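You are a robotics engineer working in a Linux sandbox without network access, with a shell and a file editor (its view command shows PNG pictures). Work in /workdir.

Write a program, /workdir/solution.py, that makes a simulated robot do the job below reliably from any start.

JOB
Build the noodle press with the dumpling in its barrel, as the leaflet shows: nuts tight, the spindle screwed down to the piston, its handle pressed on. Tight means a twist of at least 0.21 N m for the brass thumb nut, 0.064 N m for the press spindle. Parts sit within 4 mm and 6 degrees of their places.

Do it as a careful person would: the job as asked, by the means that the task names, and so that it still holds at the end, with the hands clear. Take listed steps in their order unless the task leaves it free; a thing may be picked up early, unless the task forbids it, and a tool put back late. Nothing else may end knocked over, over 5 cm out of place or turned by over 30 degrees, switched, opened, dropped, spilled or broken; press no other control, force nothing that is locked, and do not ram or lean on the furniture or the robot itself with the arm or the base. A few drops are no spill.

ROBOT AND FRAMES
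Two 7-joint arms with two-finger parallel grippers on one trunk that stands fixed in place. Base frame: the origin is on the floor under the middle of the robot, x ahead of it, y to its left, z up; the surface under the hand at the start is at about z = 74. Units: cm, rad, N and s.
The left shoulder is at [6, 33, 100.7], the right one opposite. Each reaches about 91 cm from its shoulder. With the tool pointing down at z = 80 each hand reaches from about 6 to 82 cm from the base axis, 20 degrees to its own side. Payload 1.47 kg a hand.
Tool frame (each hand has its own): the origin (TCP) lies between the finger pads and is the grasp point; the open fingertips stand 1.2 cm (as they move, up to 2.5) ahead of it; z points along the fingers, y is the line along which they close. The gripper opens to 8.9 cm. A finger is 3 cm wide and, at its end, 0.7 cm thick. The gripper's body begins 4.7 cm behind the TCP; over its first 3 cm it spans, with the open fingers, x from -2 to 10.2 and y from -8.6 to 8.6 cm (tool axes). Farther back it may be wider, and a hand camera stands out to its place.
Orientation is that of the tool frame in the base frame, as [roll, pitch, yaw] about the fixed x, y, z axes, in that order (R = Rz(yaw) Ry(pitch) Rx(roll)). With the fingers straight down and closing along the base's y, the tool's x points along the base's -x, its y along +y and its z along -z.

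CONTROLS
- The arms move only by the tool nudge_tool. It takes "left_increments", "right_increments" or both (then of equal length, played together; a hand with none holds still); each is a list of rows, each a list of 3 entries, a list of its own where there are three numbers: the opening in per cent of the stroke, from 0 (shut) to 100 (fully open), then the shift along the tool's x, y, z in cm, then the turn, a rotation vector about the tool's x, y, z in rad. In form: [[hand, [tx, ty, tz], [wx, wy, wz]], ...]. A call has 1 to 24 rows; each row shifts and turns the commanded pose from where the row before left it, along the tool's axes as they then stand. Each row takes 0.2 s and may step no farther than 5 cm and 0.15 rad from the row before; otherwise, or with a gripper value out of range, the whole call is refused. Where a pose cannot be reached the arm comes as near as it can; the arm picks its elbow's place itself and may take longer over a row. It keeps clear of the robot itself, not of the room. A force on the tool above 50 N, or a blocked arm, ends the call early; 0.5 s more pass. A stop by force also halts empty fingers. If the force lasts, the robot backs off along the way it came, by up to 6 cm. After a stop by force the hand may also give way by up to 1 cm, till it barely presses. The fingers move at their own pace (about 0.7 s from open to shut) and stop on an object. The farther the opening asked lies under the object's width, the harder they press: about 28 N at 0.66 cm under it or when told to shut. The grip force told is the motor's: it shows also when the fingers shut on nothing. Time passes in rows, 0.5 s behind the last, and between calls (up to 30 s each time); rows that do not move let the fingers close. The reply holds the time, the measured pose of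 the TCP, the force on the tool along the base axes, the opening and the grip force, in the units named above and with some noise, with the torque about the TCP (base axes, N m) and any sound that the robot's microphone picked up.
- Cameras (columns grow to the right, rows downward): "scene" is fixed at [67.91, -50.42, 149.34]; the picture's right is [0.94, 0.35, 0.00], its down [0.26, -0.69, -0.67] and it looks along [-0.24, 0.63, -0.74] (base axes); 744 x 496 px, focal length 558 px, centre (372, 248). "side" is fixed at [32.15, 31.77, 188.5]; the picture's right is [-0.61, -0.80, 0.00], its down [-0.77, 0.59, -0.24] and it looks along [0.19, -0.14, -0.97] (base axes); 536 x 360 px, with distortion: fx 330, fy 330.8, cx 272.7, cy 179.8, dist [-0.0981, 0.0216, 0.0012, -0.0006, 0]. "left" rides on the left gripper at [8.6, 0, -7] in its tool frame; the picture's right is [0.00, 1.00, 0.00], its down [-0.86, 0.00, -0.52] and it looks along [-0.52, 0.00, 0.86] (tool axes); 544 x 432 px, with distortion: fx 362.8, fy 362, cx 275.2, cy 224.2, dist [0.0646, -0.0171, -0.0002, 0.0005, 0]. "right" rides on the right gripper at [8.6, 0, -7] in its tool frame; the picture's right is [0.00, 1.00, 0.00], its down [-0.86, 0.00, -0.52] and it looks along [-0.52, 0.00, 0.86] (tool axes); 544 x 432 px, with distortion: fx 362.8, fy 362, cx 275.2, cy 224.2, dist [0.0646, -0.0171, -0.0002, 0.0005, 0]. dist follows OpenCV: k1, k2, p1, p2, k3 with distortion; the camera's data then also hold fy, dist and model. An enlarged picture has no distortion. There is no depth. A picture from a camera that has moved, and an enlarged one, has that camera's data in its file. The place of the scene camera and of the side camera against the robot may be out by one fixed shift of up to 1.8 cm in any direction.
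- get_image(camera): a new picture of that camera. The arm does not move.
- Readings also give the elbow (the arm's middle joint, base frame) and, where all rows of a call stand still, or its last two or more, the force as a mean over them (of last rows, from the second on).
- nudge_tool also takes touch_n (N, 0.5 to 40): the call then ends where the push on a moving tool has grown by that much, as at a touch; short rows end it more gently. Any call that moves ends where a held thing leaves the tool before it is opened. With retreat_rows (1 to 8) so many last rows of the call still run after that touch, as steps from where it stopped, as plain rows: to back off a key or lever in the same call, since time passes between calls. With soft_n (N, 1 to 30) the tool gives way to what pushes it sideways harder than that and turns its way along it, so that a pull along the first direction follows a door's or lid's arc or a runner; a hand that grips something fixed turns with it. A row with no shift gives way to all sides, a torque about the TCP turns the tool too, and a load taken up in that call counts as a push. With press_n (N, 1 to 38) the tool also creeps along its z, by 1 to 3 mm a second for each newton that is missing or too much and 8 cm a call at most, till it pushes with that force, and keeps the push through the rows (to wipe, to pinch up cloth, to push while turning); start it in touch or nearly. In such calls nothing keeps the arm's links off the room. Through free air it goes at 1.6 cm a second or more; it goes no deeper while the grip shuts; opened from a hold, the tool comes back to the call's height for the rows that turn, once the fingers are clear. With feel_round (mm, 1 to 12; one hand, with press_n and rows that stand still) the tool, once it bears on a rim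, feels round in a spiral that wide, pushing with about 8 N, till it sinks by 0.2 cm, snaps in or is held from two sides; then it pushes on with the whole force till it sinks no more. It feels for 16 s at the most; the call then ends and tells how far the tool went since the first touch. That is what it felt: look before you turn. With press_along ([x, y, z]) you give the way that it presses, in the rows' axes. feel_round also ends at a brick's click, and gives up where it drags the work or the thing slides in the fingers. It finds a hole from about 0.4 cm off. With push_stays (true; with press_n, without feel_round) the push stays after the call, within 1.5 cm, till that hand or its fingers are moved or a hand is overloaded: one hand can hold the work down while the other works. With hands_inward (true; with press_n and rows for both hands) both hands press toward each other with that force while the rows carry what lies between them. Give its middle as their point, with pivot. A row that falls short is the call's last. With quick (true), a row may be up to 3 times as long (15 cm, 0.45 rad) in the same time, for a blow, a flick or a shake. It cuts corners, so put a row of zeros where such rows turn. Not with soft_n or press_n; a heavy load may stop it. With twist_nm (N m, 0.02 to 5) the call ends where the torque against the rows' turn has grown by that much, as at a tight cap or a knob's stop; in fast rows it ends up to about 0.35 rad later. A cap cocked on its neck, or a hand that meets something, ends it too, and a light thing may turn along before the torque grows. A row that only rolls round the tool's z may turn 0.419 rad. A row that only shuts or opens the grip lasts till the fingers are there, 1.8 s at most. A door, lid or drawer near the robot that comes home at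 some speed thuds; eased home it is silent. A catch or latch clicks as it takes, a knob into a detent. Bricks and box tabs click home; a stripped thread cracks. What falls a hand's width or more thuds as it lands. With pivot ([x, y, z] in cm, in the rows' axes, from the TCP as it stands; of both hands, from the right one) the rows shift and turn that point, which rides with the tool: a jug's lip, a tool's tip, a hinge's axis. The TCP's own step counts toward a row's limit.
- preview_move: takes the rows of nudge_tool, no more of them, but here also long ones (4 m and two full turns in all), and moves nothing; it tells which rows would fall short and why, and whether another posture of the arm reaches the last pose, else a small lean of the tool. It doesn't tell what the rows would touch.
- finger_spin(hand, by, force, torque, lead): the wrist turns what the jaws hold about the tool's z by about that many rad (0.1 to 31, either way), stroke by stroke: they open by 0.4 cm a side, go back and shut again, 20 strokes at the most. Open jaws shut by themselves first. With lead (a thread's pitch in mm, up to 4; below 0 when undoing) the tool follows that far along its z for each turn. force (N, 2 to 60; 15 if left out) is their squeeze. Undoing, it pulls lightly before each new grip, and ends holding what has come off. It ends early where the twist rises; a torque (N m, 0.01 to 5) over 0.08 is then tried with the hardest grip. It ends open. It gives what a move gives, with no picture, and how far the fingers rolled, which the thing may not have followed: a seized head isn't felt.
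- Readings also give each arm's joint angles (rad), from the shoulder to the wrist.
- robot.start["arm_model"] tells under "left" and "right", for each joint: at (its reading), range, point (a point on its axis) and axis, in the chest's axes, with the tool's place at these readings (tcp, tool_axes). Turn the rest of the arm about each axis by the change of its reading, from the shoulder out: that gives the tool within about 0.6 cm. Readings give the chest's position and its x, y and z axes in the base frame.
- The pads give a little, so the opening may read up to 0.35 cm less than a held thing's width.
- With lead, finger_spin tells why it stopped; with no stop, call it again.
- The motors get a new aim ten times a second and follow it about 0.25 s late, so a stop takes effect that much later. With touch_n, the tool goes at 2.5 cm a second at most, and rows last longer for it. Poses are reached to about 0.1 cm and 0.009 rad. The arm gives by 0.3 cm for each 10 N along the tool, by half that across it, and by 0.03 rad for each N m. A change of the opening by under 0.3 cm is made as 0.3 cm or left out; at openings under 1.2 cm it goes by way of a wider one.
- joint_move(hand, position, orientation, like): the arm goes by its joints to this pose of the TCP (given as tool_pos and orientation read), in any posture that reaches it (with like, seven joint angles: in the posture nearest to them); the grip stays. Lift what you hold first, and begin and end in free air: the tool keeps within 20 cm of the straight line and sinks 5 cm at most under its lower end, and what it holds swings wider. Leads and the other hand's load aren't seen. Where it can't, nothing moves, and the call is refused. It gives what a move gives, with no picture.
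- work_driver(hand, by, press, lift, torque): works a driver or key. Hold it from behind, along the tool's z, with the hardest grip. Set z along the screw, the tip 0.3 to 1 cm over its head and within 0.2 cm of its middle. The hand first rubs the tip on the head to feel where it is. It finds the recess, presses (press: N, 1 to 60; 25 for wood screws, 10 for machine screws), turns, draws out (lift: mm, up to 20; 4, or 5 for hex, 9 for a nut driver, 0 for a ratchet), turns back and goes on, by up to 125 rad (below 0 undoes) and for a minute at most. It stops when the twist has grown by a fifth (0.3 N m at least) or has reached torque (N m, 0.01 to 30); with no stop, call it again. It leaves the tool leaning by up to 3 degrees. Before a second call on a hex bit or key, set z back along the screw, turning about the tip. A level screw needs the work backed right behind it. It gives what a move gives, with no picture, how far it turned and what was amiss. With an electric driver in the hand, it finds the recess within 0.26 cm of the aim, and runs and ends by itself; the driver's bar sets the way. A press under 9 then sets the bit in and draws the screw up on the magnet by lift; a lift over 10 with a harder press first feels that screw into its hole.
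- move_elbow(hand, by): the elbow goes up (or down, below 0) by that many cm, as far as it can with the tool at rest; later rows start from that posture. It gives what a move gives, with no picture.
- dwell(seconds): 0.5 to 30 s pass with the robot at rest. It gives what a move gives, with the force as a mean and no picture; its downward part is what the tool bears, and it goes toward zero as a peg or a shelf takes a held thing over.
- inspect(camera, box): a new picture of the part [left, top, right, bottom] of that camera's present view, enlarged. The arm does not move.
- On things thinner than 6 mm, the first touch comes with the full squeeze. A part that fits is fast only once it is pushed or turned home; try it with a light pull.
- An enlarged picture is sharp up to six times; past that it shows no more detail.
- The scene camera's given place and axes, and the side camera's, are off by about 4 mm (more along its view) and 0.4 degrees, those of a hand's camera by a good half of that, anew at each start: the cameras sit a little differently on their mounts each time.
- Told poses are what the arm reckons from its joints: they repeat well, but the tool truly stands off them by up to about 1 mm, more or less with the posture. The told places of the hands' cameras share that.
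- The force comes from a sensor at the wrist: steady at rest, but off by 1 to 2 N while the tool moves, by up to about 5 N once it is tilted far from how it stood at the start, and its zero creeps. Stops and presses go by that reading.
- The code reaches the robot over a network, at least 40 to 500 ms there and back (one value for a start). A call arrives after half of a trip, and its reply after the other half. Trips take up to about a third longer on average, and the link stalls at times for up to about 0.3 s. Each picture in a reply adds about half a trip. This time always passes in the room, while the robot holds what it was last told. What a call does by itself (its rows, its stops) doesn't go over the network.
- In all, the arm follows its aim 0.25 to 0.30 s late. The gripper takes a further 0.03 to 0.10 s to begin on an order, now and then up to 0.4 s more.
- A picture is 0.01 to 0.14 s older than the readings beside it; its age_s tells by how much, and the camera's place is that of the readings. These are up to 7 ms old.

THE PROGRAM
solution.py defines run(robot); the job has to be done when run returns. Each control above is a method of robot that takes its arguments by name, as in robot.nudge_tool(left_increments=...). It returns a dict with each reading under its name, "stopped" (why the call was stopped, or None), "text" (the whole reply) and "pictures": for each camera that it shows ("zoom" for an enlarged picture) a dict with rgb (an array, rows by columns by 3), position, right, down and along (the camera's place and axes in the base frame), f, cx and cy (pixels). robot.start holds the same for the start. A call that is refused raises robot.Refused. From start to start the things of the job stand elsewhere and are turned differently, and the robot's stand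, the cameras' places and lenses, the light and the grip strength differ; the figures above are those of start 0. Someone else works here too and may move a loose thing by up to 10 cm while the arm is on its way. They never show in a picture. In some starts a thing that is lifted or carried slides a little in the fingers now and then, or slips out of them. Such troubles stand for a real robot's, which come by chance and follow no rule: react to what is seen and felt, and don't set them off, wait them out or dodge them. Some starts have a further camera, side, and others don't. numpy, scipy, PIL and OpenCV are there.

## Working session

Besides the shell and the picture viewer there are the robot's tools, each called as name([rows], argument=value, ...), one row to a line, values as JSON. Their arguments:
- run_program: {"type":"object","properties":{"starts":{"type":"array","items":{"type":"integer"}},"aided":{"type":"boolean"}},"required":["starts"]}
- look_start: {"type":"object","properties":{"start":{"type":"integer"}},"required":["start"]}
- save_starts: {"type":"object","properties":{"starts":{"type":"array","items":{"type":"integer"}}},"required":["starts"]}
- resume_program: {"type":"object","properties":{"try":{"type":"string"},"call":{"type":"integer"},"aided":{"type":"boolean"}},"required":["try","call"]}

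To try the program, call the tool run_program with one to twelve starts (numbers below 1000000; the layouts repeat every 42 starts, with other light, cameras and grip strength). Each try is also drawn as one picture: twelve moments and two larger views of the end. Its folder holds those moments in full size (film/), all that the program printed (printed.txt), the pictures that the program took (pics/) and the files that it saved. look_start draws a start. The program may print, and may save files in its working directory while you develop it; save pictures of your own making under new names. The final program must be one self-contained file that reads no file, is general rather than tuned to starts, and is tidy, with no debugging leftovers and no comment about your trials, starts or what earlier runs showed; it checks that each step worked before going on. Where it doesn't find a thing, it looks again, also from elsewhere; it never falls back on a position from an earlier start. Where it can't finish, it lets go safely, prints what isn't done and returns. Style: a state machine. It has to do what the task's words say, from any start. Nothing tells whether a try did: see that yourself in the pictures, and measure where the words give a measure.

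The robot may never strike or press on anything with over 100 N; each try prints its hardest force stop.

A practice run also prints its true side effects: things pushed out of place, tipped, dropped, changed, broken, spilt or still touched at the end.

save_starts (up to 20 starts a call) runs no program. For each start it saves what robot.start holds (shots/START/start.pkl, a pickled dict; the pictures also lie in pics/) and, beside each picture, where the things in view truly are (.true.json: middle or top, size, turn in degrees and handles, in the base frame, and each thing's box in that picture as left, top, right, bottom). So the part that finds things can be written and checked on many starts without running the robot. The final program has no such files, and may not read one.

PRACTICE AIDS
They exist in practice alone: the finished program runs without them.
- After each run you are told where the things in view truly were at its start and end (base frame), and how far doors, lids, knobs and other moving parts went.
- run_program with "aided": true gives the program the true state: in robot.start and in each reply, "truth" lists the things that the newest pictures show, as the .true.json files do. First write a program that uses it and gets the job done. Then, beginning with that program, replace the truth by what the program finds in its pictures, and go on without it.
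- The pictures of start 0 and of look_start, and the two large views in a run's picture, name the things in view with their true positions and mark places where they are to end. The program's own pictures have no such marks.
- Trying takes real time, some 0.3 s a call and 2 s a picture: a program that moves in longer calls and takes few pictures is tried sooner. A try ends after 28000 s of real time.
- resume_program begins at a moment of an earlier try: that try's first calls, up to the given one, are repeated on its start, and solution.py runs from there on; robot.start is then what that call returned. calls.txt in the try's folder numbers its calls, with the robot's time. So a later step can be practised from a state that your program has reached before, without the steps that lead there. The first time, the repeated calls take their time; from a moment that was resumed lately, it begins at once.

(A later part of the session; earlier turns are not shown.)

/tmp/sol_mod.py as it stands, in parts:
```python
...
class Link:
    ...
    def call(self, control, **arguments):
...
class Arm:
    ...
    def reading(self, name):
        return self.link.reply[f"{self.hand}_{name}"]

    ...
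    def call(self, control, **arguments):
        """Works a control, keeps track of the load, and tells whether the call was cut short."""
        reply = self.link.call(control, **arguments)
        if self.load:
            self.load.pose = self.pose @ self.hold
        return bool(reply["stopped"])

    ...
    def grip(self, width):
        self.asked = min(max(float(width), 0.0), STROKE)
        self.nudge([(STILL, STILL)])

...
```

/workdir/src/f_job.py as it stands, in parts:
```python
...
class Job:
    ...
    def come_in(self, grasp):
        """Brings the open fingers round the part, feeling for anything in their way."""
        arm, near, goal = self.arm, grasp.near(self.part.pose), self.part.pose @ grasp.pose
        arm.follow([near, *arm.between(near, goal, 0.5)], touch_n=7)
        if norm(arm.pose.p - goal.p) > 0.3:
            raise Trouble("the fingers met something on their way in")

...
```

```bash
cd /workdir; cat src/b_parts.py src/d_arm.py
```

```text
# ------------------------------------------------------------------------------- parts

TABLE = 74.0        # height of the table's top
TRAY = 74.4         # height of the trays' floors
RIM = 75.4          # height of the trays' rims
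LEG_CIRCLE = 7.2    # from the press's axis to its legs
DISH_WALL = 0.64    # how far from its axis the fingers lie on the dish's wall
CORNERS = [polar(LEG_CIRCLE, k * THIRD) for k in range(3)]


def tube(radius, z0, z1, **rest):
    return Prism([(z0, radius), (z1, radius)], **rest)


def square(side):
    return [polar(side / math.sqrt(2), (k + 0.5) * math.pi / 2) for k in range(4)]


SHAPES = {
    "foot": Shape(
        Prism([(0, 9.8), (1.0, 9.8), (1.4, 9.3)]), tube(4.8, 1.4, 1.7), tube(4.42, 1.6, 1.7, hole=True),
        *[tube(1.4, 1.4, 3.2, corners=[c]) for c in CORNERS],
        *[tube(0, 0.5, 3.2, corners=square(1.02), pose=upright(c, heading(c)), hole=True) for c in CORNERS],
        period=THIRD),
    "dish": Shape(Prism([(0, 4.2), (1.7, 5.2)]), Prism([(0.25, 4.0), (1.7, 5.05)], hole=True)),
    "leg": Shape(
        tube(0, 0, 1.7, corners=square(1.0)), tube(0.83, 1.7, 7.68), Prism([(7.68, 0.39), (19.9, 0.39)])),
    "plate": Shape(
        tube(1.6, 0, 0.8, corners=CORNERS), tube(3.07, 0, 0.8, hole=True),
        *[tube(0.44, 0, 0.8, corners=[c], hole=True) for c in CORNERS], period=THIRD),
    "cup": Shape(tube(3.01, 0, 2.38), tube(3.49, 0.8, 1.0), tube(2.74, 0.42, 2.38, hole=True)),
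    "barrel": Shape(tube(2.68, 0, 6.18), tube(2.39, 0, 6.18, hole=True)),
    "dumpling": Shape(
        Prism([(0, 1.3), (0.1, 1.7), (0.4, 2.0), (0.8, 2.1), (2.6, 2.1), (3.0, 2.0), (3.3, 1.7), (3.4, 1.3)]),
        smooth=True),
    "piston": Shape(tube(2.3, 0, 1.2), tube(0.79, 1.2, 5.15)),
    "sleeve": Shape(tube(0.79, 0, 9.48), tube(0.44, 0, 9.48, hole=True)),
    "yoke": Shape(
        *[tube(1.25, 0, 0.8, corners=[(0, 0, 0), c]) for c in CORNERS], tube(1.68, 0, 1.95),
        tube(0.7, 0, 1.95, hole=True), *[tube(0.44, 0, 0.8, corners=[c], hole=True) for c in CORNERS],
        period=THIRD),
    "nut": Shape(tube(0.75, 0, 0.42), tube(1.35, 0.42, 1.38), tube(0.44, 0, 1.38, hole=True)),
    "spindle": Shape(tube(0.65, 0, 6.05), tube(1.46, 6.05, 7.25), tube(0.49, 7.25, 8.5)),
    "handle": Shape(
        tube(1.08, 0, 2.47),
        *[tube(radius, start, end, pose=Pose(1.75 * UP, rot([side * math.pi / 2, 0, 0])))
          for side in (-1, 1) for radius, start, end in ((0.37, 0.5, 3.1), (0.78, 3.0, 7.5))],
        period=math.pi),
    "holder": Shape(tube(1.3, 0, 2.0)),
    "pin": Shape(tube(0.4, 0, 2.0)),
}
STANDS = {"leg": "holder", "spindle": "holder", "sleeve": "pin"}    # what keeps the slim parts upright on the tray


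@dataclass(eq=False)
class Body:
    """A part and where it is believed to be."""
    kind: str
    pose: Pose

    @property
    def shape(self):
        return SHAPES[self.kind]

    @property
    def middle(self):
        return self.pose(self.shape.middle)

    @property
    def top(self):
        return self.pose(self.shape.height * UP)

    @property
    def skin(self):
        return self.pose(self.shape.skin)

    @property
    def is_toppled(self):
        return self.pose.tilt > 0.8


@dataclass
class Thread:
    home: float     # height of the part's underside above the table when it is tight
    pitch: float
    tight: float    # the least twist that it has to take


@dataclass
class Step:
    """One picture of the leaflet."""
    kind: str
    guide: str              # the part that it goes on or in
    seat: float             # height of its underside above the table where it is let go
    entry: float            # how far it slides along its guide on the way there
    width: float            # between the pads
    opening: float          # of the fingers as they come and go
    tips: float             # height of the lowest fingertip above its underside
    leans: tuple = (0,)     # of the hand that holds it, in degrees
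    pushes: tuple = (8, 8)  # the forces that seat it, tried in turn; none: it is left to slide in
    squeeze: float = 0.0    # the opening asked as the fingers close
    count: int = 1
    thread: Thread = None
    turns: tuple = ()       # how far it is turned either way, in that order, where it does not go in
    probes: tuple = ()      # flat spots beside its place, on which its lower end can be felt
    falls: tuple = ()       # the tilts, in degrees, at which it may lie after a fall

    @property
    def overlap(self):
        """How far the fingers reach down the part, and so how far it can slide in them."""
        return SHAPES[self.kind].height - self.tips

    @property
    def back(self):
        """How far along its axis the hand comes in on the part."""
        return self.overlap + 2.5

    @property
    def sag(self):
        """The extra room that is kept under a slim part, which may have slid unseen."""
        return 2.0 if self.kind in STANDS else 0.0


LEAFLET = [
    Step("dish", "foot", 1.4, 0.6, 0.5, 1.6, 1.06, (1, -1), pushes=(4, 4)),
    Step("leg", "foot", 1.5, 1.7, 0.8, 5.5, 13.7, (0, 15, 30, 40), pushes=(4, 4, 14), count=3,
         turns=tuple(np.arange(0.07, math.pi / 4, 0.07)), probes=((0, 3, -0.1), (0, -3, -0.1))),
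    Step("plate", "leg", 9.2, 12.2, 2.54, 3.5, 0.15, turns=(0.02,)),
    Step("cup", "plate", 9.2, 0.8, 6.04, 7.8, 1.15, (0, 15, -15), falls=(109, 180)),
    Step("barrel", "cup", 9.6, 2.0, 5.35, 7.3, 3.2, (0, 15, -15, 30)),
    Step("dumpling", "barrel", 14.2, 1.6, 4.2, 5.8, 1.8, (0, 15, -15, 30), pushes=(), squeeze=3.72,
         falls=(90,)),
    Step("piston", "barrel", 13.0, 2.8, 1.6, 3.5, 3.1, (0, 15, -15, 25), pushes=(3, 3), falls=(111,)),
    Step("sleeve", "leg", 10.0, 11.4, 1.58, 3.5, 5.3, (0, 15, 30, 40), count=3),
    Step("yoke", "leg", 19.5, 1.9, 3.38, 5.0, 0.95, (0, 8, -8), turns=(0.02,)),
    Step("nut", "leg", 21.04, 0.4, 2.77, 4.4, 0.3, (0, 10, -10, 20), pushes=(4, 4), count=3,
         thread=Thread(20.3, 0.125, 0.21), falls=(90, 180)),
    Step("spindle", "yoke", 20.35, 1.15, 2.89, 4.6, 4.1, (0, 15, 30, 40), pushes=(4, 4),
         thread=Thread(18.2, 0.35, 0.064), probes=[polar(3.2, k * THIRD, -0.05) for k in range(3)]),
    Step("handle", "spindle", 25.5, 1.2, 2.2, 4.0, 0.9, (0, 10, -10, 20, -20), pushes=(19, 19)),
]
STEPS = {step.kind: step for step in LEAFLET}


# -------------------------------------------------------------------------------- arms

STROKE = 8.89   # the fingers' widest opening
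STILL = [0.0, 0.0, 0.0]


class Trouble(Exception):
    """Something did not go as planned."""


class NoWay(Trouble):
    """A hand cannot get to a pose without coming too near to something."""


class Link:
    """The robot, its latest readings and the sounds that it has heard."""

    def __init__(self, robot):
        self.robot, self.reply, self.heard = robot, robot.start, set()

    def call(self, control, **arguments):
        try:
            reply = getattr(self.robot, control)(**arguments)
        except self.robot.Refused as refusal:
            raise Trouble(f"{control} was refused: {refusal}") from refusal
        for sounds in re.findall(r"heard: (.*)", reply["text"]):
            self.heard.update(re.findall(r"\w+", sounds))
        self.reply = {**self.reply, "stopped": None, **reply}
        return self.reply


class Arm:
    """One arm with its hand, its camera and the part that it holds."""

    def __init__(self, link, hand):
        self.link, self.hand, self.side = link, hand, 1 if hand == "left" else -1
        start = link.robot.start
        chest, model = Pose(start["chest position"], np.array(start["chest axes"]).T), start["arm_model"][hand]
        self.zero, self.pivots = np.array(model["at"]), chest(model["point"])
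        self.axes = np.array(model["axis"]) @ chest.R.T / norm(model["axis"], axis=1, keepdims=True)
        self.tool = chest @ Pose(model["tcp"], np.array(model["tool_axes"]).T)
        self.shoulder = self.pivots[0]
        self.parking = Pose([*(self.shoulder + polar(46, self.side * 0.6))[:2], 110], tool_axes(self.side * 0.6))
        self.mount = np.zeros(6)    # the correction of the camera's pose
        self.asked = STROKE
        self.load = None            # the held Body
        self.hold = None            # and its pose in the tool frame
        self.last_view = self.view()

    def reading(self, name):
        return self.link.reply[f"{self.hand}_{name}"]

    @property
    def pose(self):
        return Pose(self.reading("tool_pos"), Rotation.from_euler("xyz", self.reading("orientation")).as_matrix())

    @property
    def width(self):
        return self.reading("width")

    def azimuth(self, point):
        return heading(point - self.shoulder)

    def turn(self, pose):
        """The side that the camera is on, from straight away from the shoulder."""
        return wrap(Pose(R=pose.R * [1, -1, -1]).yaw - self.azimuth(pose.p))

    def joints(self, poses):
        """Joint angles with the elbow up for tool poses; not a number where there are none."""
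        p, R = np.array([pose.p for pose in poses]), np.array([pose.R for pose in poses])
        q = np.array([[-self.side * self.azimuth(pose.p), 0.2, 0, 1.8, 0, 1.2, self.side * self.turn(pose)]
                      for pose in poses])
        for _ in range(16):
            turned, shift, lines = np.tile(np.eye(3), (len(q), 1, 1)), np.zeros((len(q), 3)), []
            for pivot, axis, angles in zip(self.pivots, self.axes, (q - self.zero).T):
                pivot, axis = turned @ pivot + shift, turned @ axis
                spin = rot(axis * angles[:, None])
                turned, shift = spin @ turned, np.einsum("nij,nj->ni", spin, shift - pivot) + pivot
                lines.append((pivot, axis))
            reached = turned @ self.tool.p + shift
            error = np.c_[(p - reached) / 30, rotvec(R @ (turned @ self.tool.R).transpose(0, 2, 1))]
            solved = norm(error, axis=1) < 0.004
            if solved.all():
                break
            rates = np.stack([np.c_[np.cross(axis, reached - pivot) / 30, axis] for pivot, axis in lines], 1)
            rates[:, 2] = 0
            change = np.linalg.solve(rates @ rates.transpose(0, 2, 1) + 3e-4 * np.eye(7), rates @ error[..., None])
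            q += change[..., 0] / np.maximum(1, np.abs(change).max(1) / 0.4)
        return np.where(solved[:, None], q, np.nan)

    def slack(self, poses):
        """How far the joints stay from awkward angles at tool poses; below zero where they do not."""
        q = self.joints(poses).T
        return np.nan_to_num(np.min([q[3] - 0.62, 1.5 - np.abs(q[4]), q[5] - 0.2, 2.75 - np.abs(q[6])], 0), nan=-1)

    def between(self, a, b, step=4.0):
        """Poses from a to b, a row apart, turning the way round that the wrist can."""
        yaw = self.turn(b) - self.turn(a) + wrap(self.azimuth(b.p) - self.azimuth(a.p))
        rest = rotvec(a.R.T @ rot(-yaw * UP) @ b.R)
        count = max(1, math.ceil(max(norm(b.p - a.p) / step, (abs(yaw) + norm(rest)) / 0.14)))
        return [Pose(a.p + t * (b.p - a.p), rot(t * yaw * UP) @ a.R @ rot(t * rest))
                for t in np.arange(1, count + 1) / count]

    def call(self, control, **arguments):
        """Works a control, keeps track of the load, and tells whether the call was cut short."""
        reply = self.link.call(control, **arguments)
        if self.load:
            self.load.pose = self.pose @ self.hold
        return bool(reply["stopped"])

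    def nudge(self, steps, **options):
        """Plays (shift, turn) steps; tells whether they were cut short."""
        rows = [[100 * self.asked / STROKE, list(map(float, shift)), list(map(float, turn))] for shift, turn in steps]
        return any(self.call("nudge_tool", **{f"{self.hand}_increments": rows[k:k + 24]}, **options)
                   for k in range(0, len(rows), 24))

    def follow(self, poses, **options):
        steps = [a.inverse() @ b for a, b in zip([self.pose, *poses], poses)]
        return self.nudge([(step.p, rotvec(step.R)) for step in steps], **options)

    def move(self, *goals, step=4.0, **options):
        """Goes through the goals in straight lines, and makes sure that it got there."""
        stops = [self.pose, *goals]
        stopped = self.follow([pose for a, b in zip(stops, goals) for pose in self.between(a, b, step)], **options)
        for _ in range(2):
            miss = self.pose.inverse() @ goals[-1]
            if norm(miss.p) < 0.25 and norm(rotvec(miss.R)) < 0.02:
                return
            if stopped or norm(miss.p) > 4:
                break
            stopped = self.follow(self.between(self.pose, goals[-1], 1.0))
        if stopped or norm(miss.p) > 1:
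            raise Trouble(f"the {self.hand} hand fell short: {self.link.reply['stopped']}")

    def creep(self, shift, touch, step):
        """Shifts the hand until it meets a force; tells whether it did."""
        return self.follow(self.between(self.pose, self.pose + shift, step), touch_n=touch)

    def press_down(self, force):
        self.nudge([(STILL, STILL)] * 12, press_n=force, press_along=(-UP @ self.pose.R).tolist())

    def grip(self, width):
        self.asked = min(max(float(width), 0.0), STROKE)
        self.nudge([(STILL, STILL)])

    def take(self, body):
        self.load, self.hold = body, self.pose.inverse() @ body.pose

    def unwind(self):
        """Goes to the parking place by the joints, which brings the elbow up."""
        self.move(self.pose + max(0, self.parking.p[2] - self.pose.p[2]) * UP)
        self.call("joint_move", hand=self.hand, position=self.parking.p.tolist(),
                  orientation=Rotation.from_matrix(self.parking.R).as_euler("xyz").tolist(),
                  like=self.joints([self.parking])[0].tolist())

    def view(self):
        """The view in the latest reply."""
        return View(self.link.reply["pictures"][self.hand], self.pose, self.width, self.mount)

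    def look(self):
        self.call("get_image", camera=self.hand)
        self.last_view = self.view()
        return self.last_view

    def viewpoint(self, target, turn, lean, distance):
        """The tool pose from which the camera looks at target."""
        R = tool_axes(self.azimuth(target) + rad(turn), rad(lean))
        return Pose(target - R @ (CAMERA + distance * SIGHT), R)
```

```bash
cd /workdir; ls runs | tail -14; cat tools/dump.py; PYTHONPATH=tools:$PYTHONPATH python3 tools/dump.py 055 | cut -c1-330
```

```text
053_start119
054_start117
055_start120
055_start121
055_start122
055_start123
055_start124
055_start125
055_start126
055_start127
055_start128
055_start129
055_start130
055_start131
import glob,re,os,sys
for r in sys.argv[1:]:
  for d in sorted(glob.glob(f'/workdir/runs/{r}_*')):
    st=['','']; out=''
    for l in open(d+'/log.txt'):
        if re.match(r'^[A-Z_]+ ',l) and not l.startswith('TROUBLE'):
            st=l.split()+['']
            if st[1]=='dumpling' and st[0]=='REACH': out+=f'\n      {st[6][0]}{st[8]} f{st[10]}'
        if st[1]=='dumpling' and st[0] in('GRASP','ALIGN','SEAT','PUT_DOWN'):
            m=re.search(r'nudge (\d+) .* w([\d.]+) g([\d.]+)',l)
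            if m and float(m.group(2))<5: out+=f" {st[0][0]}{m.group(2)}/{m.group(3)}"+('!' if 'left the' in l else '')
            if l.startswith('TROUBLE'): out+=' T'
    print(os.path.basename(d)[9:].ljust(4),out.strip())
120  l0 f345->0 G3.81/2.2 G3.81/1.4 A3.81/1.5 A3.81/1.4 S3.81/1.6 S3.81/1.6 S3.81/1.8
121  l0 f345->0 G3.81/2.5 G3.74/1.7 A3.74/2.1 A3.74/1.9 S3.74/2.5 S3.74/1.9 S3.74/2.2
122  l0 f345->0 G3.66/8.3 G3.81/2.4! T A3.77/1.2 A3.77/1.9 S3.77/1.1 S3.77/1.5 S3.77/1.4
123  l15 f315->300 G3.8/2.6 G3.8/2.1 A3.8/2.0 A3.8/1.5 S3.8/2.1 S3.8/1.6 S3.8/1.9
124  l0 f345->0 G3.33/15.4 G3.81/1.0! T A3.75/0.9 A3.75/1.0 S3.75/1.3 S3.75/0.6 S3.75/1.2
125  l0 f345->0 G3.74/2.3 G3.74/1.2 A3.74/1.4 A3.74/2.2 A3.74/1.5 S3.74/1.5 S3.74/1.8 S3.74/2.0
126  l0 f345->0 G3.58/16.0 G3.81/2.0! T A3.78/0.1! T P3.71/0.0 T P3.78/0.1 T
      l15 f0->300 G3.68/1.7 G3.68/1.7 A3.68/1.9 A3.68/1.8 S3.68/2.5 S3.68/1.6 S3.68/1.8
127  r15 f105->60 G3.75/2.1 G3.75/2.2 A3.75/2.1 A3.75/1.8 A3.75/2.3 S3.75/1.8 S3.75/2.1 S3.75/2.3
128  l15 f315->300 G3.84/2.5 G3.68/0.1! T A3.68/0.1 T
      l15 f315->300 G3.81/1.5 G3.78/1.7 A3.78/0.9 A3.78/1.5 S3.78/2.2 S3.78/1.8 S3.78/1.2
129  l0 f345->0 G3.59/16.7 G3.8/0.9! T A3.8/1.2 A3.8/0.6 S3.8/0.9 S3.8/0.6 S3.8/1.2
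130  l0 f345->0 G3.8/1.6 G3.8/1.3 A3.8/1.8 A3.8/1.8 S3.8/1.7 S3.8/1.5 S3.8/1.2
131  l0 f345->0 G3.95/0.3! T
      l0 f345->0 G3.75/1.6 G3.75/1.2 A3.75/1.3 A3.75/1.3 S3.75/1.6 S3.75/0.8 S3.75/1.7
```

```bash
cd /workdir; for s in 124 129 128 131 120; do echo "== $s"; grep -n -A14 -E "^REACH dumpling" runs/055_start$s/log.txt | cut -c1-260 | head -30; done; ls runs/055_start124 | head -20
```

```text
== 124
400:REACH dumpling call 215 t 449 left lean 0 facing 345->0 
401-   #216 [452.0] L nudge 1  p[ 44.09  58.95 109.95] f[-0.8  1.   0. ] t[-0.16 -0.13  0.01] w5.77 g0.2 q[0.   1.72 0.  ] 
402-   #217 [456.8] R nudge 21  p[ 43.94 -59.07 109.85] f[ 0.1  0.6 -0.5] t[-0.1   0.   -0.01] w7.28 g0.1 q[-0.56  1.73  0.03] 
403-   #218 [462.2] L nudge 24  p[ 34.08 -24.41  86.9 ] f[-0.3  1.4 -0.2] t[-0.2  -0.08  0.01] w5.77 g0.0 q[0.77 1.34 1.2 ] 
404-   #219 [463.4] L nudge 2  p[ 33.61 -27.99  85.64] f[-1.   1.1 -0.2] t[-0.17 -0.15  0.01] w5.77 g0.1 q[0.73 1.15 1.16] 
405-   #220 [463.4] L get_i   p[ 33.61 -27.99  85.64] f[-1.   1.1 -0.2] t[-0.17 -0.15  0.01] w5.77 g0.1 q[0.73 1.15 1.16] 
406-      track dumpling d[0.09 0.1  0.  ] r[0. 0. 0.] -> [ 33.71 -27.89  74.4 ] yaw 0.0 like 0.93
407-   #221 [464.9] L nudge 3  p[ 33.7  -27.82  82.64] f[-1.3  1.  -0.3] t[-0.16 -0.19  0.01] w5.77 g0.0 q[0.71 1.18 1.17] 
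408-   #222 [464.9] L get_i   p[ 33.7  -27.82  82.64] f[-1.3  1.  -0.3] t[-0.16 -0.19  0.01] w5.77 g0.0 q[0.71 1.18 1.17] 
409-      track dumpling d[-0.04 -0.03  0.  ] r[0. 0. 0.] -> [ 33.67 -27.93  74.4 ] yaw 0.0 like 0.93
410-GRASP dumpling call 222 t 465 
411-   #223 [467.8] L nudge 10 {'touch_n': 7} p[ 33.7  -27.96  78.59] f[-1.2  0.6 -0.3] t[-0.1  -0.18  0.02] w5.77 g0.0 q[0.71 1.19 1.19] 
412-   #224 [468.9] L nudge 1  p[ 33.71 -28.01  78.69] f[-1.3  1.2  1.6] t[-0.16 -0.17  0.  ] w3.33 g15.4 q[0.71 1.19 1.19] 
413-   #225 [469.6] L nudge 5  p[ 33.69 -27.97  79.3 ] f[-1.3  0.8 -0.8] t[-0.13 -0.19  0.01] w3.81 g1.0 q[0.71 1.19 1.19] stopped in row 2 (left hand): the held thing left the tool; the commanded pose is now the measured one
414-TROUBLE the left hand fell short: stopped in row 2 (left hand): the held thing left the tool; the commanded pose is now the measured one
== 129
316:REACH dumpling call 176 t 374 left lean 0 facing 345->0 
317-   #177 [376.9] L nudge 1  p[ 61.43  24.84 105.47] f[-0.2  0.1 -0.4] t[-0.04 -0.04  0.01] w5.83 g0.0 q[-0.41  1.71 -0.87] 
318-   #178 [380.5] L nudge 15  p[ 48.52 -17.95  85.71] f[ 0.2  0.4 -0.1] t[-0.06  0.02  0.  ] w5.83 g0.0 q[-0.18  1.21  0.54] 
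319-   #179 [380.5] L get_i   p[ 48.52 -17.95  85.71] f[ 0.2  0.4 -0.1] t[-0.06  0.02  0.  ] w5.83 g0.0 q[-0.18  1.21  0.54] 
320-      track dumpling d[-0.08  0.    0.  ] r[0. 0. 0.] -> [ 48.57 -17.98  74.4 ] yaw 0.0 like 0.94
321-   #180 [382.2] L nudge 3  p[ 48.63 -17.98  82.68] f[-0.1  0.2 -0.2] t[-0.03 -0.02  0.01] w5.83 g0.0 q[-0.17  1.25  0.54] 
322-   #181 [382.2] L get_i   p[ 48.63 -17.98  82.68] f[-0.1  0.2 -0.2] t[-0.03 -0.02  0.01] w5.83 g0.0 q[-0.17  1.25  0.54] 
323-      track dumpling d[-0.    0.05  0.  ] r[0. 0. 0.] -> [ 48.57 -17.94  74.4 ] yaw 0.0 like 0.93
324-GRASP dumpling call 181 t 382 
325-   #182 [385.1] L nudge 10 {'touch_n': 7} p[ 48.58 -17.9   78.51] f[-0.3  0.1 -0.4] t[-0.02 -0.05  0.01] w5.83 g0.1 q[-0.16  1.27  0.54] 
326-   #183 [386.1] L nudge 1  p[ 48.57 -17.95  78.59] f[-0.7  0.5  2. ] t[-0.04  0.04 -0.01] w3.59 g16.7 q[-0.16  1.27  0.54] 
327-   #184 [386.9] L nudge 5  p[ 48.57 -17.92  79.54] f[-0.2  0.  -1.1] t[ 0.   -0.03  0.  ] w3.8 g0.9 q[-0.16  1.27  0.54] stopped in row 2 (left hand): the held thing left the tool; the commanded pose is now the measured one
328-TROUBLE the left hand fell short: stopped in row 2 (left hand): the held thing left the tool; the commanded pose is now the measured one
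329-RECOVER dumpling call 184 t 387 
330-ALIGN dumpling call 184 t 387 
== 128
316:REACH dumpling call 175 t 435 left lean 15 facing 315->300 
317-   #176 [438.5] L nudge 1  p[ 43.99  59.01 110.  ] f[ 0.  -0.1 -0.4] t[0.01 0.01 0.  ] w5.82 g0.0 q[ 0.21  1.72 -0.01] 
318-   #177 [443.8] R nudge 21  p[ 44.03 -59.   109.92] f[-0.4 -0.3  0.1] t[ 0.04 -0.06 -0.03] w7.36 g0.0 q[1.88 1.68 0.49] 
319-   #178 [449.5] L nudge 24  p[ 47.65 -26.97  85.78] f[0.1 0.1 0. ] t[-0.03  0.01  0.  ] w5.82 g0.1 q[0.75 1.15 0.55] 
320-   #179 [450.7] L nudge 1  p[ 47.64 -26.92  85.79] f[-0.2 -0.1 -0.2] t[ 0.01 -0.03  0.01] w5.82 g0.0 q[0.75 1.16 0.56] 
321-   #180 [450.7] L get_i   p[ 47.64 -26.92  85.79] f[-0.2 -0.1 -0.2] t[ 0.01 -0.03  0.01] w5.82 g0.0 q[0.75 1.16 0.56] 
322-      track dumpling d[0.04 0.11 0.  ] r[0. 0. 0.] -> [ 48.81 -27.88  74.4 ] yaw 0.0 like 0.95
323-   #181 [453.1] L nudge 3  p[ 47.73 -26.82  82.84] f[-0.1 -0.1 -0.2] t[ 0.01 -0.01  0.01] w5.82 g0.0 q[0.73 1.18 0.56] 
324-   #182 [453.1] L get_i   p[ 47.73 -26.82  82.84] f[-0.1 -0.1 -0.2] t[ 0.01 -0.01  0.01] w5.82 g0.0 q[0.73 1.18 0.56] 
325-      track dumpling d[-0.03 -0.    0.  ] r[0. 0. 0.] -> [ 48.78 -27.89  74.4 ] yaw 0.0 like 0.93
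326-GRASP dumpling call 182 t 453 
327-   #183 [456.7] L nudge 10 {'touch_n': 7} p[ 48.48 -27.69  78.87] f[-0.1 -0.2  0. ] t[ 0.03 -0.01  0.  ] w5.82 g0.0 q[0.68 1.1  0.56] 
328-   #184 [458.1] L nudge 1  p[ 48.48 -27.68  78.91] f[-0.3 -0.1  0.6] t[ 0.02 -0.04  0.  ] w3.84 g2.5 q[0.68 1.1  0.56] 
329-   #185 [459.4] L nudge 5  p[ 48.55 -27.64  80.72] f[ 0.  -0.2 -0.1] t[0.04 0.   0.01] w3.68 g0.1 q[0.69 1.1  0.55] stopped in row 3 (left hand): the held thing left the tool; the commanded pose is now the measured one
330-TROUBLE the left hand fell short: stopped in row 3 (left hand): the held thing left the tool; the commanded pose is now the measured one
--
441:REACH dumpling call 222 t 567 left lean 15 facing 315->300 
442-   #223 [574.7] L nudge 1  p[ 44.04  59.1  109.89] f[ 0.   0.  -0.2] t[0. 0. 0.] w5.79 g0.0 q[ 0.37  1.72 -0.02] 
443-   #224 [578.0] R nudge 12  p[ 43.93 -58.92 110.15] f[ 0.1 -0.4 -0.3] t[ 0.04  0.   -0.03] w8.83 g0.0 q[-0.5   1.72  0.03] 
444-   #225 [583.9] L nudge 24  p[ 48.06 -27.08  85.9 ] f[ 0.2 -0.3  0. ] t[0.02 0.02 0.  ] w5.79 g0.1 q[ 2.43  1.15 -0.1 ] 
445-   #226 [585.0] L nudge 1  p[ 48.03 -27.04  85.89] f[ 0.  -0.1 -0.3] t[ 0.   -0.02  0.  ] w5.79 g0.0 q[ 2.43  1.15 -0.1 ] 
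446-   #227 [586.2] L nudge 1  p[ 47.73 -27.03  85.91] f[ 0.   0.  -0.4] t[-0.01 -0.02 -0.01] w5.79 g0.0 q[ 2.43  1.17 -0.1 ] 
447-   #228 [586.2] L get_i   p[ 47.73 -27.03  85.91] f[ 0.   0.  -0.4] t[-0.01 -0.02 -0.01] w5.79 g0.0 q[ 2.43  1.17 -0.1 ] 
448-      track dumpling d[0.11 0.17 0.  ] r[0. 0. 0.] -> [ 48.88 -27.91  74.4 ] yaw 0.0 like 0.93
449-   #229 [588.4] L nudge 3  p[ 47.8  -26.86  82.81] f[-0.3 -0.1 -0.3] t[ 0.01 -0.06  0.01] w5.79 g0.0 q[ 2.48  1.18 -0.11] 
450-   #230 [588.4] L get_i   p[ 47.8  -26.86  82.81] f[-0.3 -0.1 -0.3] t[ 0.01 -0.06  0.01] w5.79 g0.0 q[ 2.48  1.18 -0.11] 
451-      track dumpling d[0.01 0.   0.  ] r[0. 0. 0.] -> [ 48.89 -27.9   74.4 ] yaw 0.0 like 0.91
452-GRASP dumpling call 230 t 588 
453-   #231 [592.1] L nudge 10 {'touch_n': 7} p[ 48.63 -27.63  78.84] f[-0.2 -0.1 -0.2] t[ 0.01 -0.03  0.  ] w5.79 g0.1 q[ 2.5   1.1  -0.11] 
454-   #232 [593.4] L nudge 1  p[ 48.61 -27.64  78.86] f[-0.3  0.   0.1] t[ 0.   -0.01  0.  ] w3.81 g1.5 q[ 2.5   1.1  -0.11] 
== 131
311:REACH dumpling call 170 t 378 left lean 0 facing 345->0 
312-   #171 [380.6] L nudge 1  p[ 60.71  27.66 104.91] f[-0.2  0.4 -0.1] t[-0.05 -0.04 -0.01] w5.75 g0.0 q[-0.62  1.49  0.53] 
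313-   #172 [384.7] L nudge 16  p[ 44.03 -18.07  85.48] f[0.  0.3 0.1] t[-0.03 -0.02 -0.01] w5.75 g0.0 q[-0.24  1.4   0.58] 
314-   #173 [384.7] L get_i   p[ 44.03 -18.07  85.48] f[0.  0.3 0.1] t[-0.03 -0.02 -0.01] w5.75 g0.0 q[-0.24  1.4   0.58] 
315-      track dumpling d[0.02 0.25 0.  ] r[0. 0. 0.] -> [ 43.89 -17.85  74.4 ] yaw 0.0 like 0.95
316-   #174 [386.3] L nudge 3  p[ 43.93 -17.83  82.66] f[0.1 0.  0.1] t[ 0.01  0.01 -0.01] w5.75 g0.1 q[-0.23  1.45  0.56] 
317-   #175 [386.3] L get_i   p[ 43.93 -17.83  82.66] f[0.1 0.  0.1] t[ 0.01  0.01 -0.01] w5.75 g0.1 q[-0.23  1.45  0.56] 
318-      track dumpling d[0.01 0.   0.  ] r[0. 0. 0.] -> [ 43.91 -17.85  74.4 ] yaw 0.0 like 0.94
319-GRASP dumpling call 175 t 386 
320-   #176 [389.4] L nudge 10 {'touch_n': 7} p[ 43.89 -17.86  78.52] f[-0.1  0.4  0.1] t[-0.05 -0.03  0.  ] w5.75 g0.1 q[-0.21  1.47  0.56] 
321-   #177 [391.2] L nudge 1  p[ 43.89 -17.84  78.44] f[-0.1  0.1  0.3] t[-0.04 -0.02  0.  ] w3.95 g0.3 q[-0.21  1.47  0.56] stopped in row 1 (left hand): the held thing left the tool; the commanded pose is now the measured one
322-   #178 [391.2] L get_i   p[ 43.89 -17.84  78.44] f[-0.1  0.1  0.3] t[-0.04 -0.02  0.  ] w3.95 g0.3 q[-0.21  1.47  0.56] 
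323-TROUBLE it is not in the fingers
324-RECOVER dumpling call 178 t 391 
325-   #179 [394.4] L nudge 6  p[ 43.86 -17.86  82.6 ] f[ 0.   0.1 -0.2] t[-0.01 -0.01 -0.01] w5.85 g0.0 q[-0.22  1.45  0.57] 
--
377:REACH dumpling call 192 t 432 left lean 0 facing 345->0 
378-   #193 [437.6] L nudge 1  p[ 44.05  58.97 109.99] f[ 0.   0.3 -0.1] t[-0.04 -0.01 -0.01] w5.85 g0.0 q[-1.12  1.72  0.1 ] 
379-   #194 [441.2] R nudge 14  p[ 43.77 -58.91 110.16] f[0.2 0.2 0.1] t[-0.02  0.03 -0.01] w8.88 g0.0 q[-0.94  1.72  0.07] 
380-   #195 [442.1] R nudge 1  p[ 44.02 -58.95 109.94] f[0.1 0.1 0.3] t[ 0.    0.02 -0.01] w8.88 g0.1 q[-0.94  1.72  0.07] 
381-   #196 [443.0] L nudge 1  p[ 44.05  58.97 109.98] f[ 0.1  0.3 -0.2] t[-0.03  0.01 -0.01] w5.85 g0.1 q[-1.12  1.72  0.1 ] 
382-   #197 [445.3] L joint   p[ 43.94  58.97 109.96] f[ 0.3  0.5 -0.1] t[-0.07  0.04  0.  ] w5.85 g0.1 q[-0.06  1.73  0.  ] 
383-   #198 [450.6] L nudge 23  p[ 43.98 -18.05  85.92] f[ 0.6 -0.1  0.3] t[ 0.02  0.07 -0.01] w5.85 g0.0 q[0.64 1.4  0.93] 
384-   #199 [451.6] L nudge 1  p[ 43.96 -17.87  85.67] f[ 0.1  0.1 -0.5] t[-0.02  0.   -0.01] w5.85 g0.1 q[0.64 1.41 0.93] 
385-   #200 [451.6] L get_i   p[ 43.96 -17.87  85.67] f[ 0.1  0.1 -0.5] t[-0.02  0.   -0.01] w5.85 g0.1 q[0.64 1.41 0.93] 
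386-      track dumpling d[0.04 0.17 0.  ] r[0. 0. 0.] -> [ 43.93 -17.73  74.4 ] yaw 0.0 like 0.95
387-   #201 [453.2] L nudge 3  p[ 43.86 -17.73  82.71] f[0.3 0.1 0. ] t[-0.01  0.02  0.  ] w5.85 g0.0 q[0.62 1.43 0.93] 
388-   #202 [453.2] L get_i   p[ 43.86 -17.73  82.71] f[0.3 0.1 0. ] t[-0.01  0.02  0.  ] w5.85 g0.0 q[0.62 1.43 0.93] 
389-      track dumpling d[ 0.02 -0.02  0.  ] r[0. 0. 0.] -> [ 43.95 -17.75  74.4 ] yaw 0.0 like 0.94
390-GRASP dumpling call 202 t 453 
== 120
317:REACH dumpling call 175 t 388 left lean 0 facing 345->0 
318-   #176 [390.5] L nudge 1  p[ 43.81  58.96 109.92] f[-0.6  0.5  0.5] t[-0.08 -0.09  0.  ] w5.81 g0.1 q[-0.34  1.73  0.02] 
319-   #177 [395.4] R nudge 21  p[ 43.75 -58.99 110.18] f[ 0.   0.9 -0.4] t[-0.15  0.    0.01] w7.28 g0.0 q[-0.52  1.73  0.03] 
320-   #178 [396.4] R nudge 1  p[ 44.   -58.89 109.95] f[ 0.   0.3 -0.2] t[-0.05  0.01  0.02] w7.28 g0.0 q[-0.52  1.73  0.03] 
321-   #179 [402.8] L nudge 24  p[ 38.63 -27.98  85.85] f[-0.2  0.4  0.5] t[-0.06 -0.01  0.01] w5.81 g0.1 q[0.45 0.97 0.97] 
322-   #180 [404.5] L nudge 1  p[ 38.51 -28.04  85.7 ] f[-0.5  0.1  0.7] t[-0.02 -0.07  0.01] w5.81 g0.0 q[0.45 0.97 0.97] 
323-   #181 [404.5] L get_i   p[ 38.51 -28.04  85.7 ] f[-0.5  0.1  0.7] t[-0.02 -0.07  0.01] w5.81 g0.0 q[0.45 0.97 0.97] 
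324-      track dumpling d[0.09 0.07 0.  ] r[0. 0. 0.] -> [ 38.68 -27.95  74.4 ] yaw 0.0 like 0.96
325-   #182 [406.3] L nudge 3  p[ 38.68 -27.92  82.69] f[-0.3  0.6  0.8] t[-0.08 -0.05  0.  ] w5.81 g0.0 q[0.43 1.   0.98] 
326-   #183 [406.3] L get_i   p[ 38.68 -27.92  82.69] f[-0.3  0.6  0.8] t[-0.08 -0.05  0.  ] w5.81 g0.0 q[0.43 1.   0.98] 
327-      track dumpling d[-0.02 -0.02  0.  ] r[0. 0. 0.] -> [ 38.66 -27.97  74.4 ] yaw 0.0 like 0.96
328-GRASP dumpling call 183 t 406 
329-   #184 [409.4] L nudge 10 {'touch_n': 7} p[ 38.74 -27.95  78.5 ] f[-0.5  0.3  0.7] t[-0.05 -0.07  0.01] w5.81 g0.1 q[0.42 1.02 0.98] 
330-   #185 [410.5] L nudge 1  p[ 38.74 -27.95  78.59] f[-0.4  0.1  1.6] t[-0.04 -0.07  0.  ] w3.81 g2.2 q[0.42 1.02 0.98] 
331-   #186 [412.2] L nudge 5  p[ 38.67 -27.95  82.06] f[-0.4  0.5 -0.1] t[-0.08 -0.06  0.  ] w3.81 g1.4 q[0.42 1.   0.97] 
calls.txt
film
film.png
log.txt
pics
printed.txt
solution.py
state.pkl
```

```bash
cd /workdir; cat dev/z_debug.py; cat tools/build.py
```

```text
# ======================= development wrapper =======================
import io, pickle, base64, time, traceback, zlib
np.set_printoptions(suppress=True, precision=2, linewidth=200)
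_G = globals()
class _P(pickle.Pickler):
    def persistent_id(s, o):
        if isinstance(o, type) and _G.get(o.__name__) is o and o is not Rotation: return ('c', o.__name__)
        if isinstance(o, Link): return ('l', 0)
        if isinstance(o, np.ndarray) and o.size > 200000: return ('n', 0)
        if isinstance(o, Step): return ('s', o.kind)
def _dumps(o):
    b = io.BytesIO(); _P(b).dump(o); return b.getvalue()
def _loads(b, link):
    class U(pickle.Unpickler):
        def persistent_load(s, i): return _G[i[1]] if i[0] == 'c' else link if i[0] == 'l' else None if i[0] == 'n' else STEPS[i[1]]
    return U(io.BytesIO(b)).load()
_D = dict(n=0, job=None, state=None, snaps=[], looks=[], log=None, pics=0, truth=[])
def _log(*a):
    if _D['log'] is None: _D['log'] = open('log.txt', 'w')
    print(*a, file=_D['log'], flush=True)
_call0 = Link.call
def _call(self, control, **k):
    try: r = _call0(self, control, **k)
    finally: _D['n'] += 1
    hand = k.get('hand') or k.get('camera') or ('left' if 'left_increments' in k else 'right' if 'right_increments' in k else (_D['job'].arm.hand if _D['job'].arm else 'left'))
    opts = {a: (np.round(b, 2).tolist() if not isinstance(b, (str, bool)) else b) for a, b in k.items() if 'incre' not in a and a not in ('hand', 'camera', 'press_along', 'like', 'orientation', 'position')}
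    rows = k.get(hand + '_increments')
    extra = [l for l in r['text'].split('\n') if not l.startswith(('clock', 'left_', 'right_', 'chest', 'left joints', 'right joints', 'picture'))]
    if hand in ('left', 'right'):
        g = lambda n: np.array(r[f'{hand}_{n}'])
        _log(f"   #{_D['n']} [{r['clock']:.1f}] {hand[0].upper()} {control[:5]} {len(rows) if rows else ''} {opts or ''} p{g('tool_pos')} f{g('ft_force')} t{g('ft_torque')} w{g('width')} g{g('gripper_force')} q{g('joint angles')[[2,3,6]]}", ' | '.join(extra)[:200] if control != 'get_image' else '')
    if control == 'get_image': _D['pics'] += 1; _D['truth'] = r.get('truth', [])
    return r
Link.call = _call
_look0 = Arm.look
def _look(self):
    v = _look0(self); job = _D['job']
    _D['looks'].append(dict(n=_D['n'], pic=_D['pics'], hand=self.hand, state=_D['state'].name, job=zlib.compress(_dumps(job)), p=self.pose.p, R=self.pose.R, width=self.width, truth=_D['truth']))
    if job.todo and _D['state'].name != 'SURVEY':
        for t in _D['truth']:
            if t['name'].endswith(job.step.kind) and job.part and norm(np.array(t['centre']) - job.part.middle) < 6:
                _log('      TRUE', t['name'], t['centre'], t['yaw'], t['tilt'], t['foot_top_z'])
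    return v
Arm.look = _look
_fit0 = fit
def fit(views, groups, reach, others=(), mount_play=np.zeros(6)):
    before = [g.bodies[0].pose for g in groups]
    x = _fit0(views, groups, reach, others, mount_play)
    if _D['state'].name not in ('SURVEY', 'SEARCH') and not _D.get('quiet'):
        for g, b in zip(groups, before):
            o = g.bodies[0]; l = likeness(views, g.bodies, others)
            _log(f"      fit {o.kind}{'+' if len(g.bodies) > 1 else ''} d{o.pose.p - b.p} r{rotvec(o.pose.R @ b.R.T) * 57.3} -> {o.pose.p} top {o.top} yaw {o.pose.yaw * 57.3:.1f} like {l if l is None else round(l, 2)}")
    return x
_track0 = track
def track(views, bodies, *a):
    b = bodies[0].pose; _D['quiet'] = True
    l = _track0(views, bodies, *a); _D['quiet'] = False; o = bodies[0]
    _log(f"      track {o.kind}{'+' if len(bodies) > 1 else ''} d{o.pose.p - b.p} r{rotvec(o.pose.R @ b.R.T) * 57.3} -> {o.pose.p} yaw {o.pose.yaw * 57.3:.1f} like {l:.2f}")
    if norm(o.pose.p - b.p) > 0.5: _log(f"  jump {o.kind} {o.pose.p - b.p} in {_D['state'].name} (call {_D['n']})")
    return l
_enter0 = Job.enter
def _save():
    pickle.dump(dict(snaps=_D['snaps'], looks=_D['looks']), open('state.pkl', 'wb'))
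def _enter(self, state):
    _D['state'] = state
    _D['snaps'].append((_D['n'], state.name, self.todo[0].kind if self.todo else '', zlib.compress(_dumps(self))))
    if STOP and state.name == STOP[0] and len(self.todo) <= STOP[1] and 'experiment' in _G: experiment(self); return State.END
    if STOP and state.name == STOP[0] and len(self.todo) <= STOP[1]: return State.FINISH if STOP[0] != 'FINISH' else State.END
    p = self.plan
    _log(f"{state.name} {self.todo[0].kind if self.todo else ''} call {_D['n']} t {self.link.reply['clock']:.0f}", f"{p.arm.hand} lean {p.take.lean} facing {p.take.facing*57.3:.0f}->{p.put.facing*57.3:.0f} {'relay' if p.spot else ''}" if state.name == 'REACH' else '')
    try:
        nxt = _enter0(self, state)
    except Trouble as e:
        _log('TROUBLE', e); print(f"  (call {_D['n']}, {state.name})"); _D['troubles'] = _D.get('troubles', 0) + 1
        if _D['troubles'] > MAXTROUBLE: return State.END
        raise
    finally:
        _save()
    if state.name == 'SURVEY':
        _log('mounts', [a.mount.round(3).tolist() for a in self.arms])
        for b in self.scene.loose + self.scene.press: _log('   ', b.kind, b.pose.p, round(b.pose.yaw * 57.3, 1))
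    if state.name == 'SEAT':
        _log(f'      gap {self.gap():.2f}')
        if _D['n'] - _D['snaps'][-1][0] > 5: print(f"  long seat {self.step.kind} (call {_D['n']})")
    return nxt
Job.enter = _enter
def run(robot):
    try:
        if RESUME:
            link = Link(robot); n, state, blob = RESUME
            job = _loads(zlib.decompress(base64.b64decode(blob)), link); _D['n'] = n; _D['job'] = job; _D['state'] = State[state]
            if 'experiment' in _G: return experiment(job)
            job.run(State[state])
        else:
            _D['job'] = job = Job(robot); job.run()
        print('clock', job.link.reply['clock'], 'calls', _D['n'], 'left to do', len(job.todo))
    except Exception:
        print(traceback.format_exc()); _log(traceback.format_exc())
"""build.py [final] [resume=RUN:CALL[:STATE]] [stop=STATE:N] [max=N] [exp=FILE]"""
import sys,glob,pickle,base64
a=dict(x.split('=') if '=' in x else (x,1) for x in sys.argv[1:])
s=''.join(open(f).read() for f in sorted(glob.glob('/workdir/src/[a-y]_*.py')))
if 'final' not in a:
    res=None
    if 'resume' in a:
        run,call,*st=a['resume'].split(':'); d=f'/workdir/runs/{run}'
        sn=[x for x in pickle.load(open(d+'/state.pkl','rb'))['snaps'] if x[0]==int(call) and (not st or x[1]==st[0])][0]
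        res=(sn[0],sn[1],base64.b64encode(sn[3]).decode()); print('resume',d,sn[:3])
    stop=(a['stop'].split(':')[0],int(a['stop'].split(':')[1])) if 'stop' in a else None
    s+=f"\nRESUME={res!r}\nSTOP={stop!r}\nMAXTROUBLE={int(a.get('max',99))}\n"+open('/workdir/dev/z_debug.py').read()
    if 'exp' in a: s+=open(a['exp']).read()
open('/workdir/solution.py','w').write(s); compile(s,'s','exec'); print(len(s.split('\n')),'lines')
```

```bash
cd /workdir; ls dev; cat > dev/x9.py <<'EOF'

def experiment(job):
    arm = job.arm
    job.come_in(job.plan.take)
    def show(tag): print(tag, 'clock', job.link.reply['clock'], 'w', arm.width, 'g', arm.reading('gripper_force'), 'f', arm.reading('ft_force'), job.link.reply['stopped'])
    for name, seq in [('C', (4.6, 4.3, 4.0, 3.7)), ('C2', (4.6, 4.3, 4.0, 3.7)), ('B', (4.4, 3.72)), ('B2', (4.4, 3.72)), ('D', (4.1, 3.72)), ('D2', (4.05, 3.65)), ('A', (3.72,)), ('A2', (3.72,)), ('A3', (3.72,))]:
        for w in seq:
            arm.grip(w); show(f'{name} {w}')
        arm.call('dwell', seconds=0.5); show('   rest')
        arm.grip(5.8)
EOF
python3 tools/build.py resume=055_start124:222:GRASP exp=dev/x9.py
```

```text
base0.py
base1.py
steady.py
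t1.py
t10.py
t11.py
t12.py
t13.py
t14.py
t15.py
t16.py
t2.py
t3.py
t4.py
t5.py
t6.py
t7.py
t8.py
t9.py
x1.py
x2.py
x3.py
x4.py
x6.py
x7.py
x8.py
x_drop.py
z_debug.py
resume /workdir/runs/055_start124 (222, 'GRASP', 'dumpling')
1963 lines
```

resume_program(try="055_start124", call=222)

```text
start 124: the program ran to its end; ended at 508 s after 38 calls; force stops 0; side effects: none; picture: runs/056_start124/film.png
truly, at the start (base frame, cm): cast iron press foot middle [46.2, 15.0, 75.6], turned -90.0 degrees; catch dish middle [35.7, 35.0, 75.2], turned -90.0 degrees; three-cornered plate middle [37.0, 55.5, 74.8], turned -90.0 degrees; three-armed yoke middle [52.5, 55.5, 75.4], turned -90.0 degrees; press leg middle [57.2, -3.5, 84.4], turned -90.0 degrees; brass sleeve middle [47.7, -3.5, 79.1], turned -90.0 degrees; press leg middle [57.2, -11.0, 84.4], turned -90.0 degrees; brass sleeve middle [47.7, -11.0, 79.1], turned -90.0 degrees; press leg middle [57.2, -18.5, 84.4], turned -90.0 degrees; brass sleeve middle [47.7, -18.5, 79.1], turned -90.0 degrees; holed die cup middle [46.7, 34.0, 75.6], turned -90.0 degrees; press barrel middle [47.7, -28.0, 77.5], turned -90.0 degrees; rice dumpling middle [33.7, -28.0, 76.1], turned -90.0 degrees; press piston middle [39.2, -18.5, 77.0], turned -90.0 degrees; brass thumb nut middle [32.2, -3.5, 75.1], turned -90.0 degrees; brass thumb nut middle [32.2, -11.0, 75.1], turned -90.0 degrees
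truly, at the end (base frame, cm): cast iron press foot middle [46.2, 14.8, 75.6], turned -89.0 degrees; catch dish middle [46.2, 14.6, 76.2], turned -92.0 degrees; three-cornered plate middle [45.4, 13.2, 83.6], turned 151.0 degrees; three-armed yoke middle [52.5, 55.5, 75.4], turned -90.0 degrees; press leg middle [53.4, 14.9, 85.4], turned -90.0 degrees; brass sleeve middle [47.7, -3.5, 79.1], turned -90.0 degrees; press leg middle [42.6, 21.0, 85.4], turned -59.0 degrees; brass sleeve middle [47.7, -11.0, 79.1], turned -90.0 degrees; press leg middle [42.7, 8.5, 85.4], turned -30.0 degrees; brass sleeve middle [47.7, -18.5, 79.1], turned -90.0 degrees; holed die cup middle [46.2, 14.8, 84.4], turned 151.0 degrees; press barrel middle [46.3, 14.9, 86.7], turned -61.0 degrees; rice dumpling middle [33.8, -28.0, 76.1], turned -94.0 degrees; press piston middle [39.2, -18.5, 77.0], turned -90.0 degrees; brass thumb nut middle [32.2, -3.5, 75.1], turned -90.0 degrees; brass thumb nut middle [32.2, -11.0, 75.1], turned -90.0 degrees
C 4.6 clock 468.7 w 4.56 g 0.0 f [-0.8, 0.8, -0.2] None
C 4.3 clock 470.0 w 4.23 g 0.1 f [-1.0, 0.6, -0.1] None
C 4.0 clock 471.4 w 4.0 g 1.1 f [-1.0, 0.5, 0.2] None
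C 3.7 clock 472.4 w 3.67 g 2.8 f [-0.9, 0.5, 0.7] None
   rest clock 473.4 w 3.72 g 2.0 f [-1.0, 0.4, 1.1] None
C2 4.6 clock 475.4 w 4.59 g 0.0 f [-1.1, 0.7, -0.2] None
C2 4.3 clock 476.8 w 4.28 g 0.1 f [-1.0, 0.8, -0.1] None
C2 4.0 clock 477.6 w 4.0 g 0.6 f [-1.3, 0.9, 0.1] None
C2 3.7 clock 478.6 w 3.64 g 2.9 f [-0.9, 0.3, 1.0] None
   rest clock 479.7 w 3.64 g 3.4 f [-0.9, 0.5, 1.2] None
B 4.4 clock 481.9 w 4.45 g 0.0 f [-1.4, 0.9, -0.1] None
B 3.72 clock 482.9 w 3.72 g 2.7 f [-1.2, 0.8, 0.6] None
   rest clock 484.0 w 3.72 g 2.5 f [-1.2, 0.8, 0.7] None
B2 4.4 clock 486.0 w 4.4 g 0.1 f [-1.2, 0.8, -0.2] None
B2 3.72 clock 487.0 w 3.81 g 2.1 f [-1.1, 0.5, 0.5] None
   rest clock 488.1 w 3.81 g 1.7 f [-1.1, 0.8, 0.4] None
D 4.1 clock 490.1 w 4.12 g 0.7 f [-1.2, 0.8, -0.1] None
D 3.72 clock 491.1 w 3.64 g 2.3 f [-1.2, 0.5, 1.2] None
   rest clock 492.2 w 3.64 g 3.2 f [-1.1, 0.3, 1.4] None
D2 4.05 clock 494.2 w 4.09 g 0.5 f [-1.2, 1.0, -0.1] None
D2 3.65 clock 496.0 w 3.67 g 1.7 f [-0.5, 1.5, -0.1] stopped in row 1 (left hand): the held thing left the tool; the commanded pose is now the measured one
   rest clock 497.1 w 3.67 g 1.3 f [-1.0, 1.2, 0.0] None
A 3.72 clock 499.1 w 3.67 g 2.0 f [-1.0, 1.0, 0.3] None
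   rest clock 500.1 w 3.67 g 1.4 f [-0.6, 0.8, 0.6] None
A2 3.72 clock 502.3 w 3.72 g 1.5 f [-0.8, 1.1, 0.3] None
   rest clock 503.4 w 3.72 g 1.2 f [-0.8, 1.0, 0.4] None
A3 3.72 clock 505.4 w 3.75 g 1.0 f [-0.7, 1.1, -0.1] None
   rest clock 506.5 w 3.75 g 1.1 f [-0.7, 1.1, 0.3] None
```

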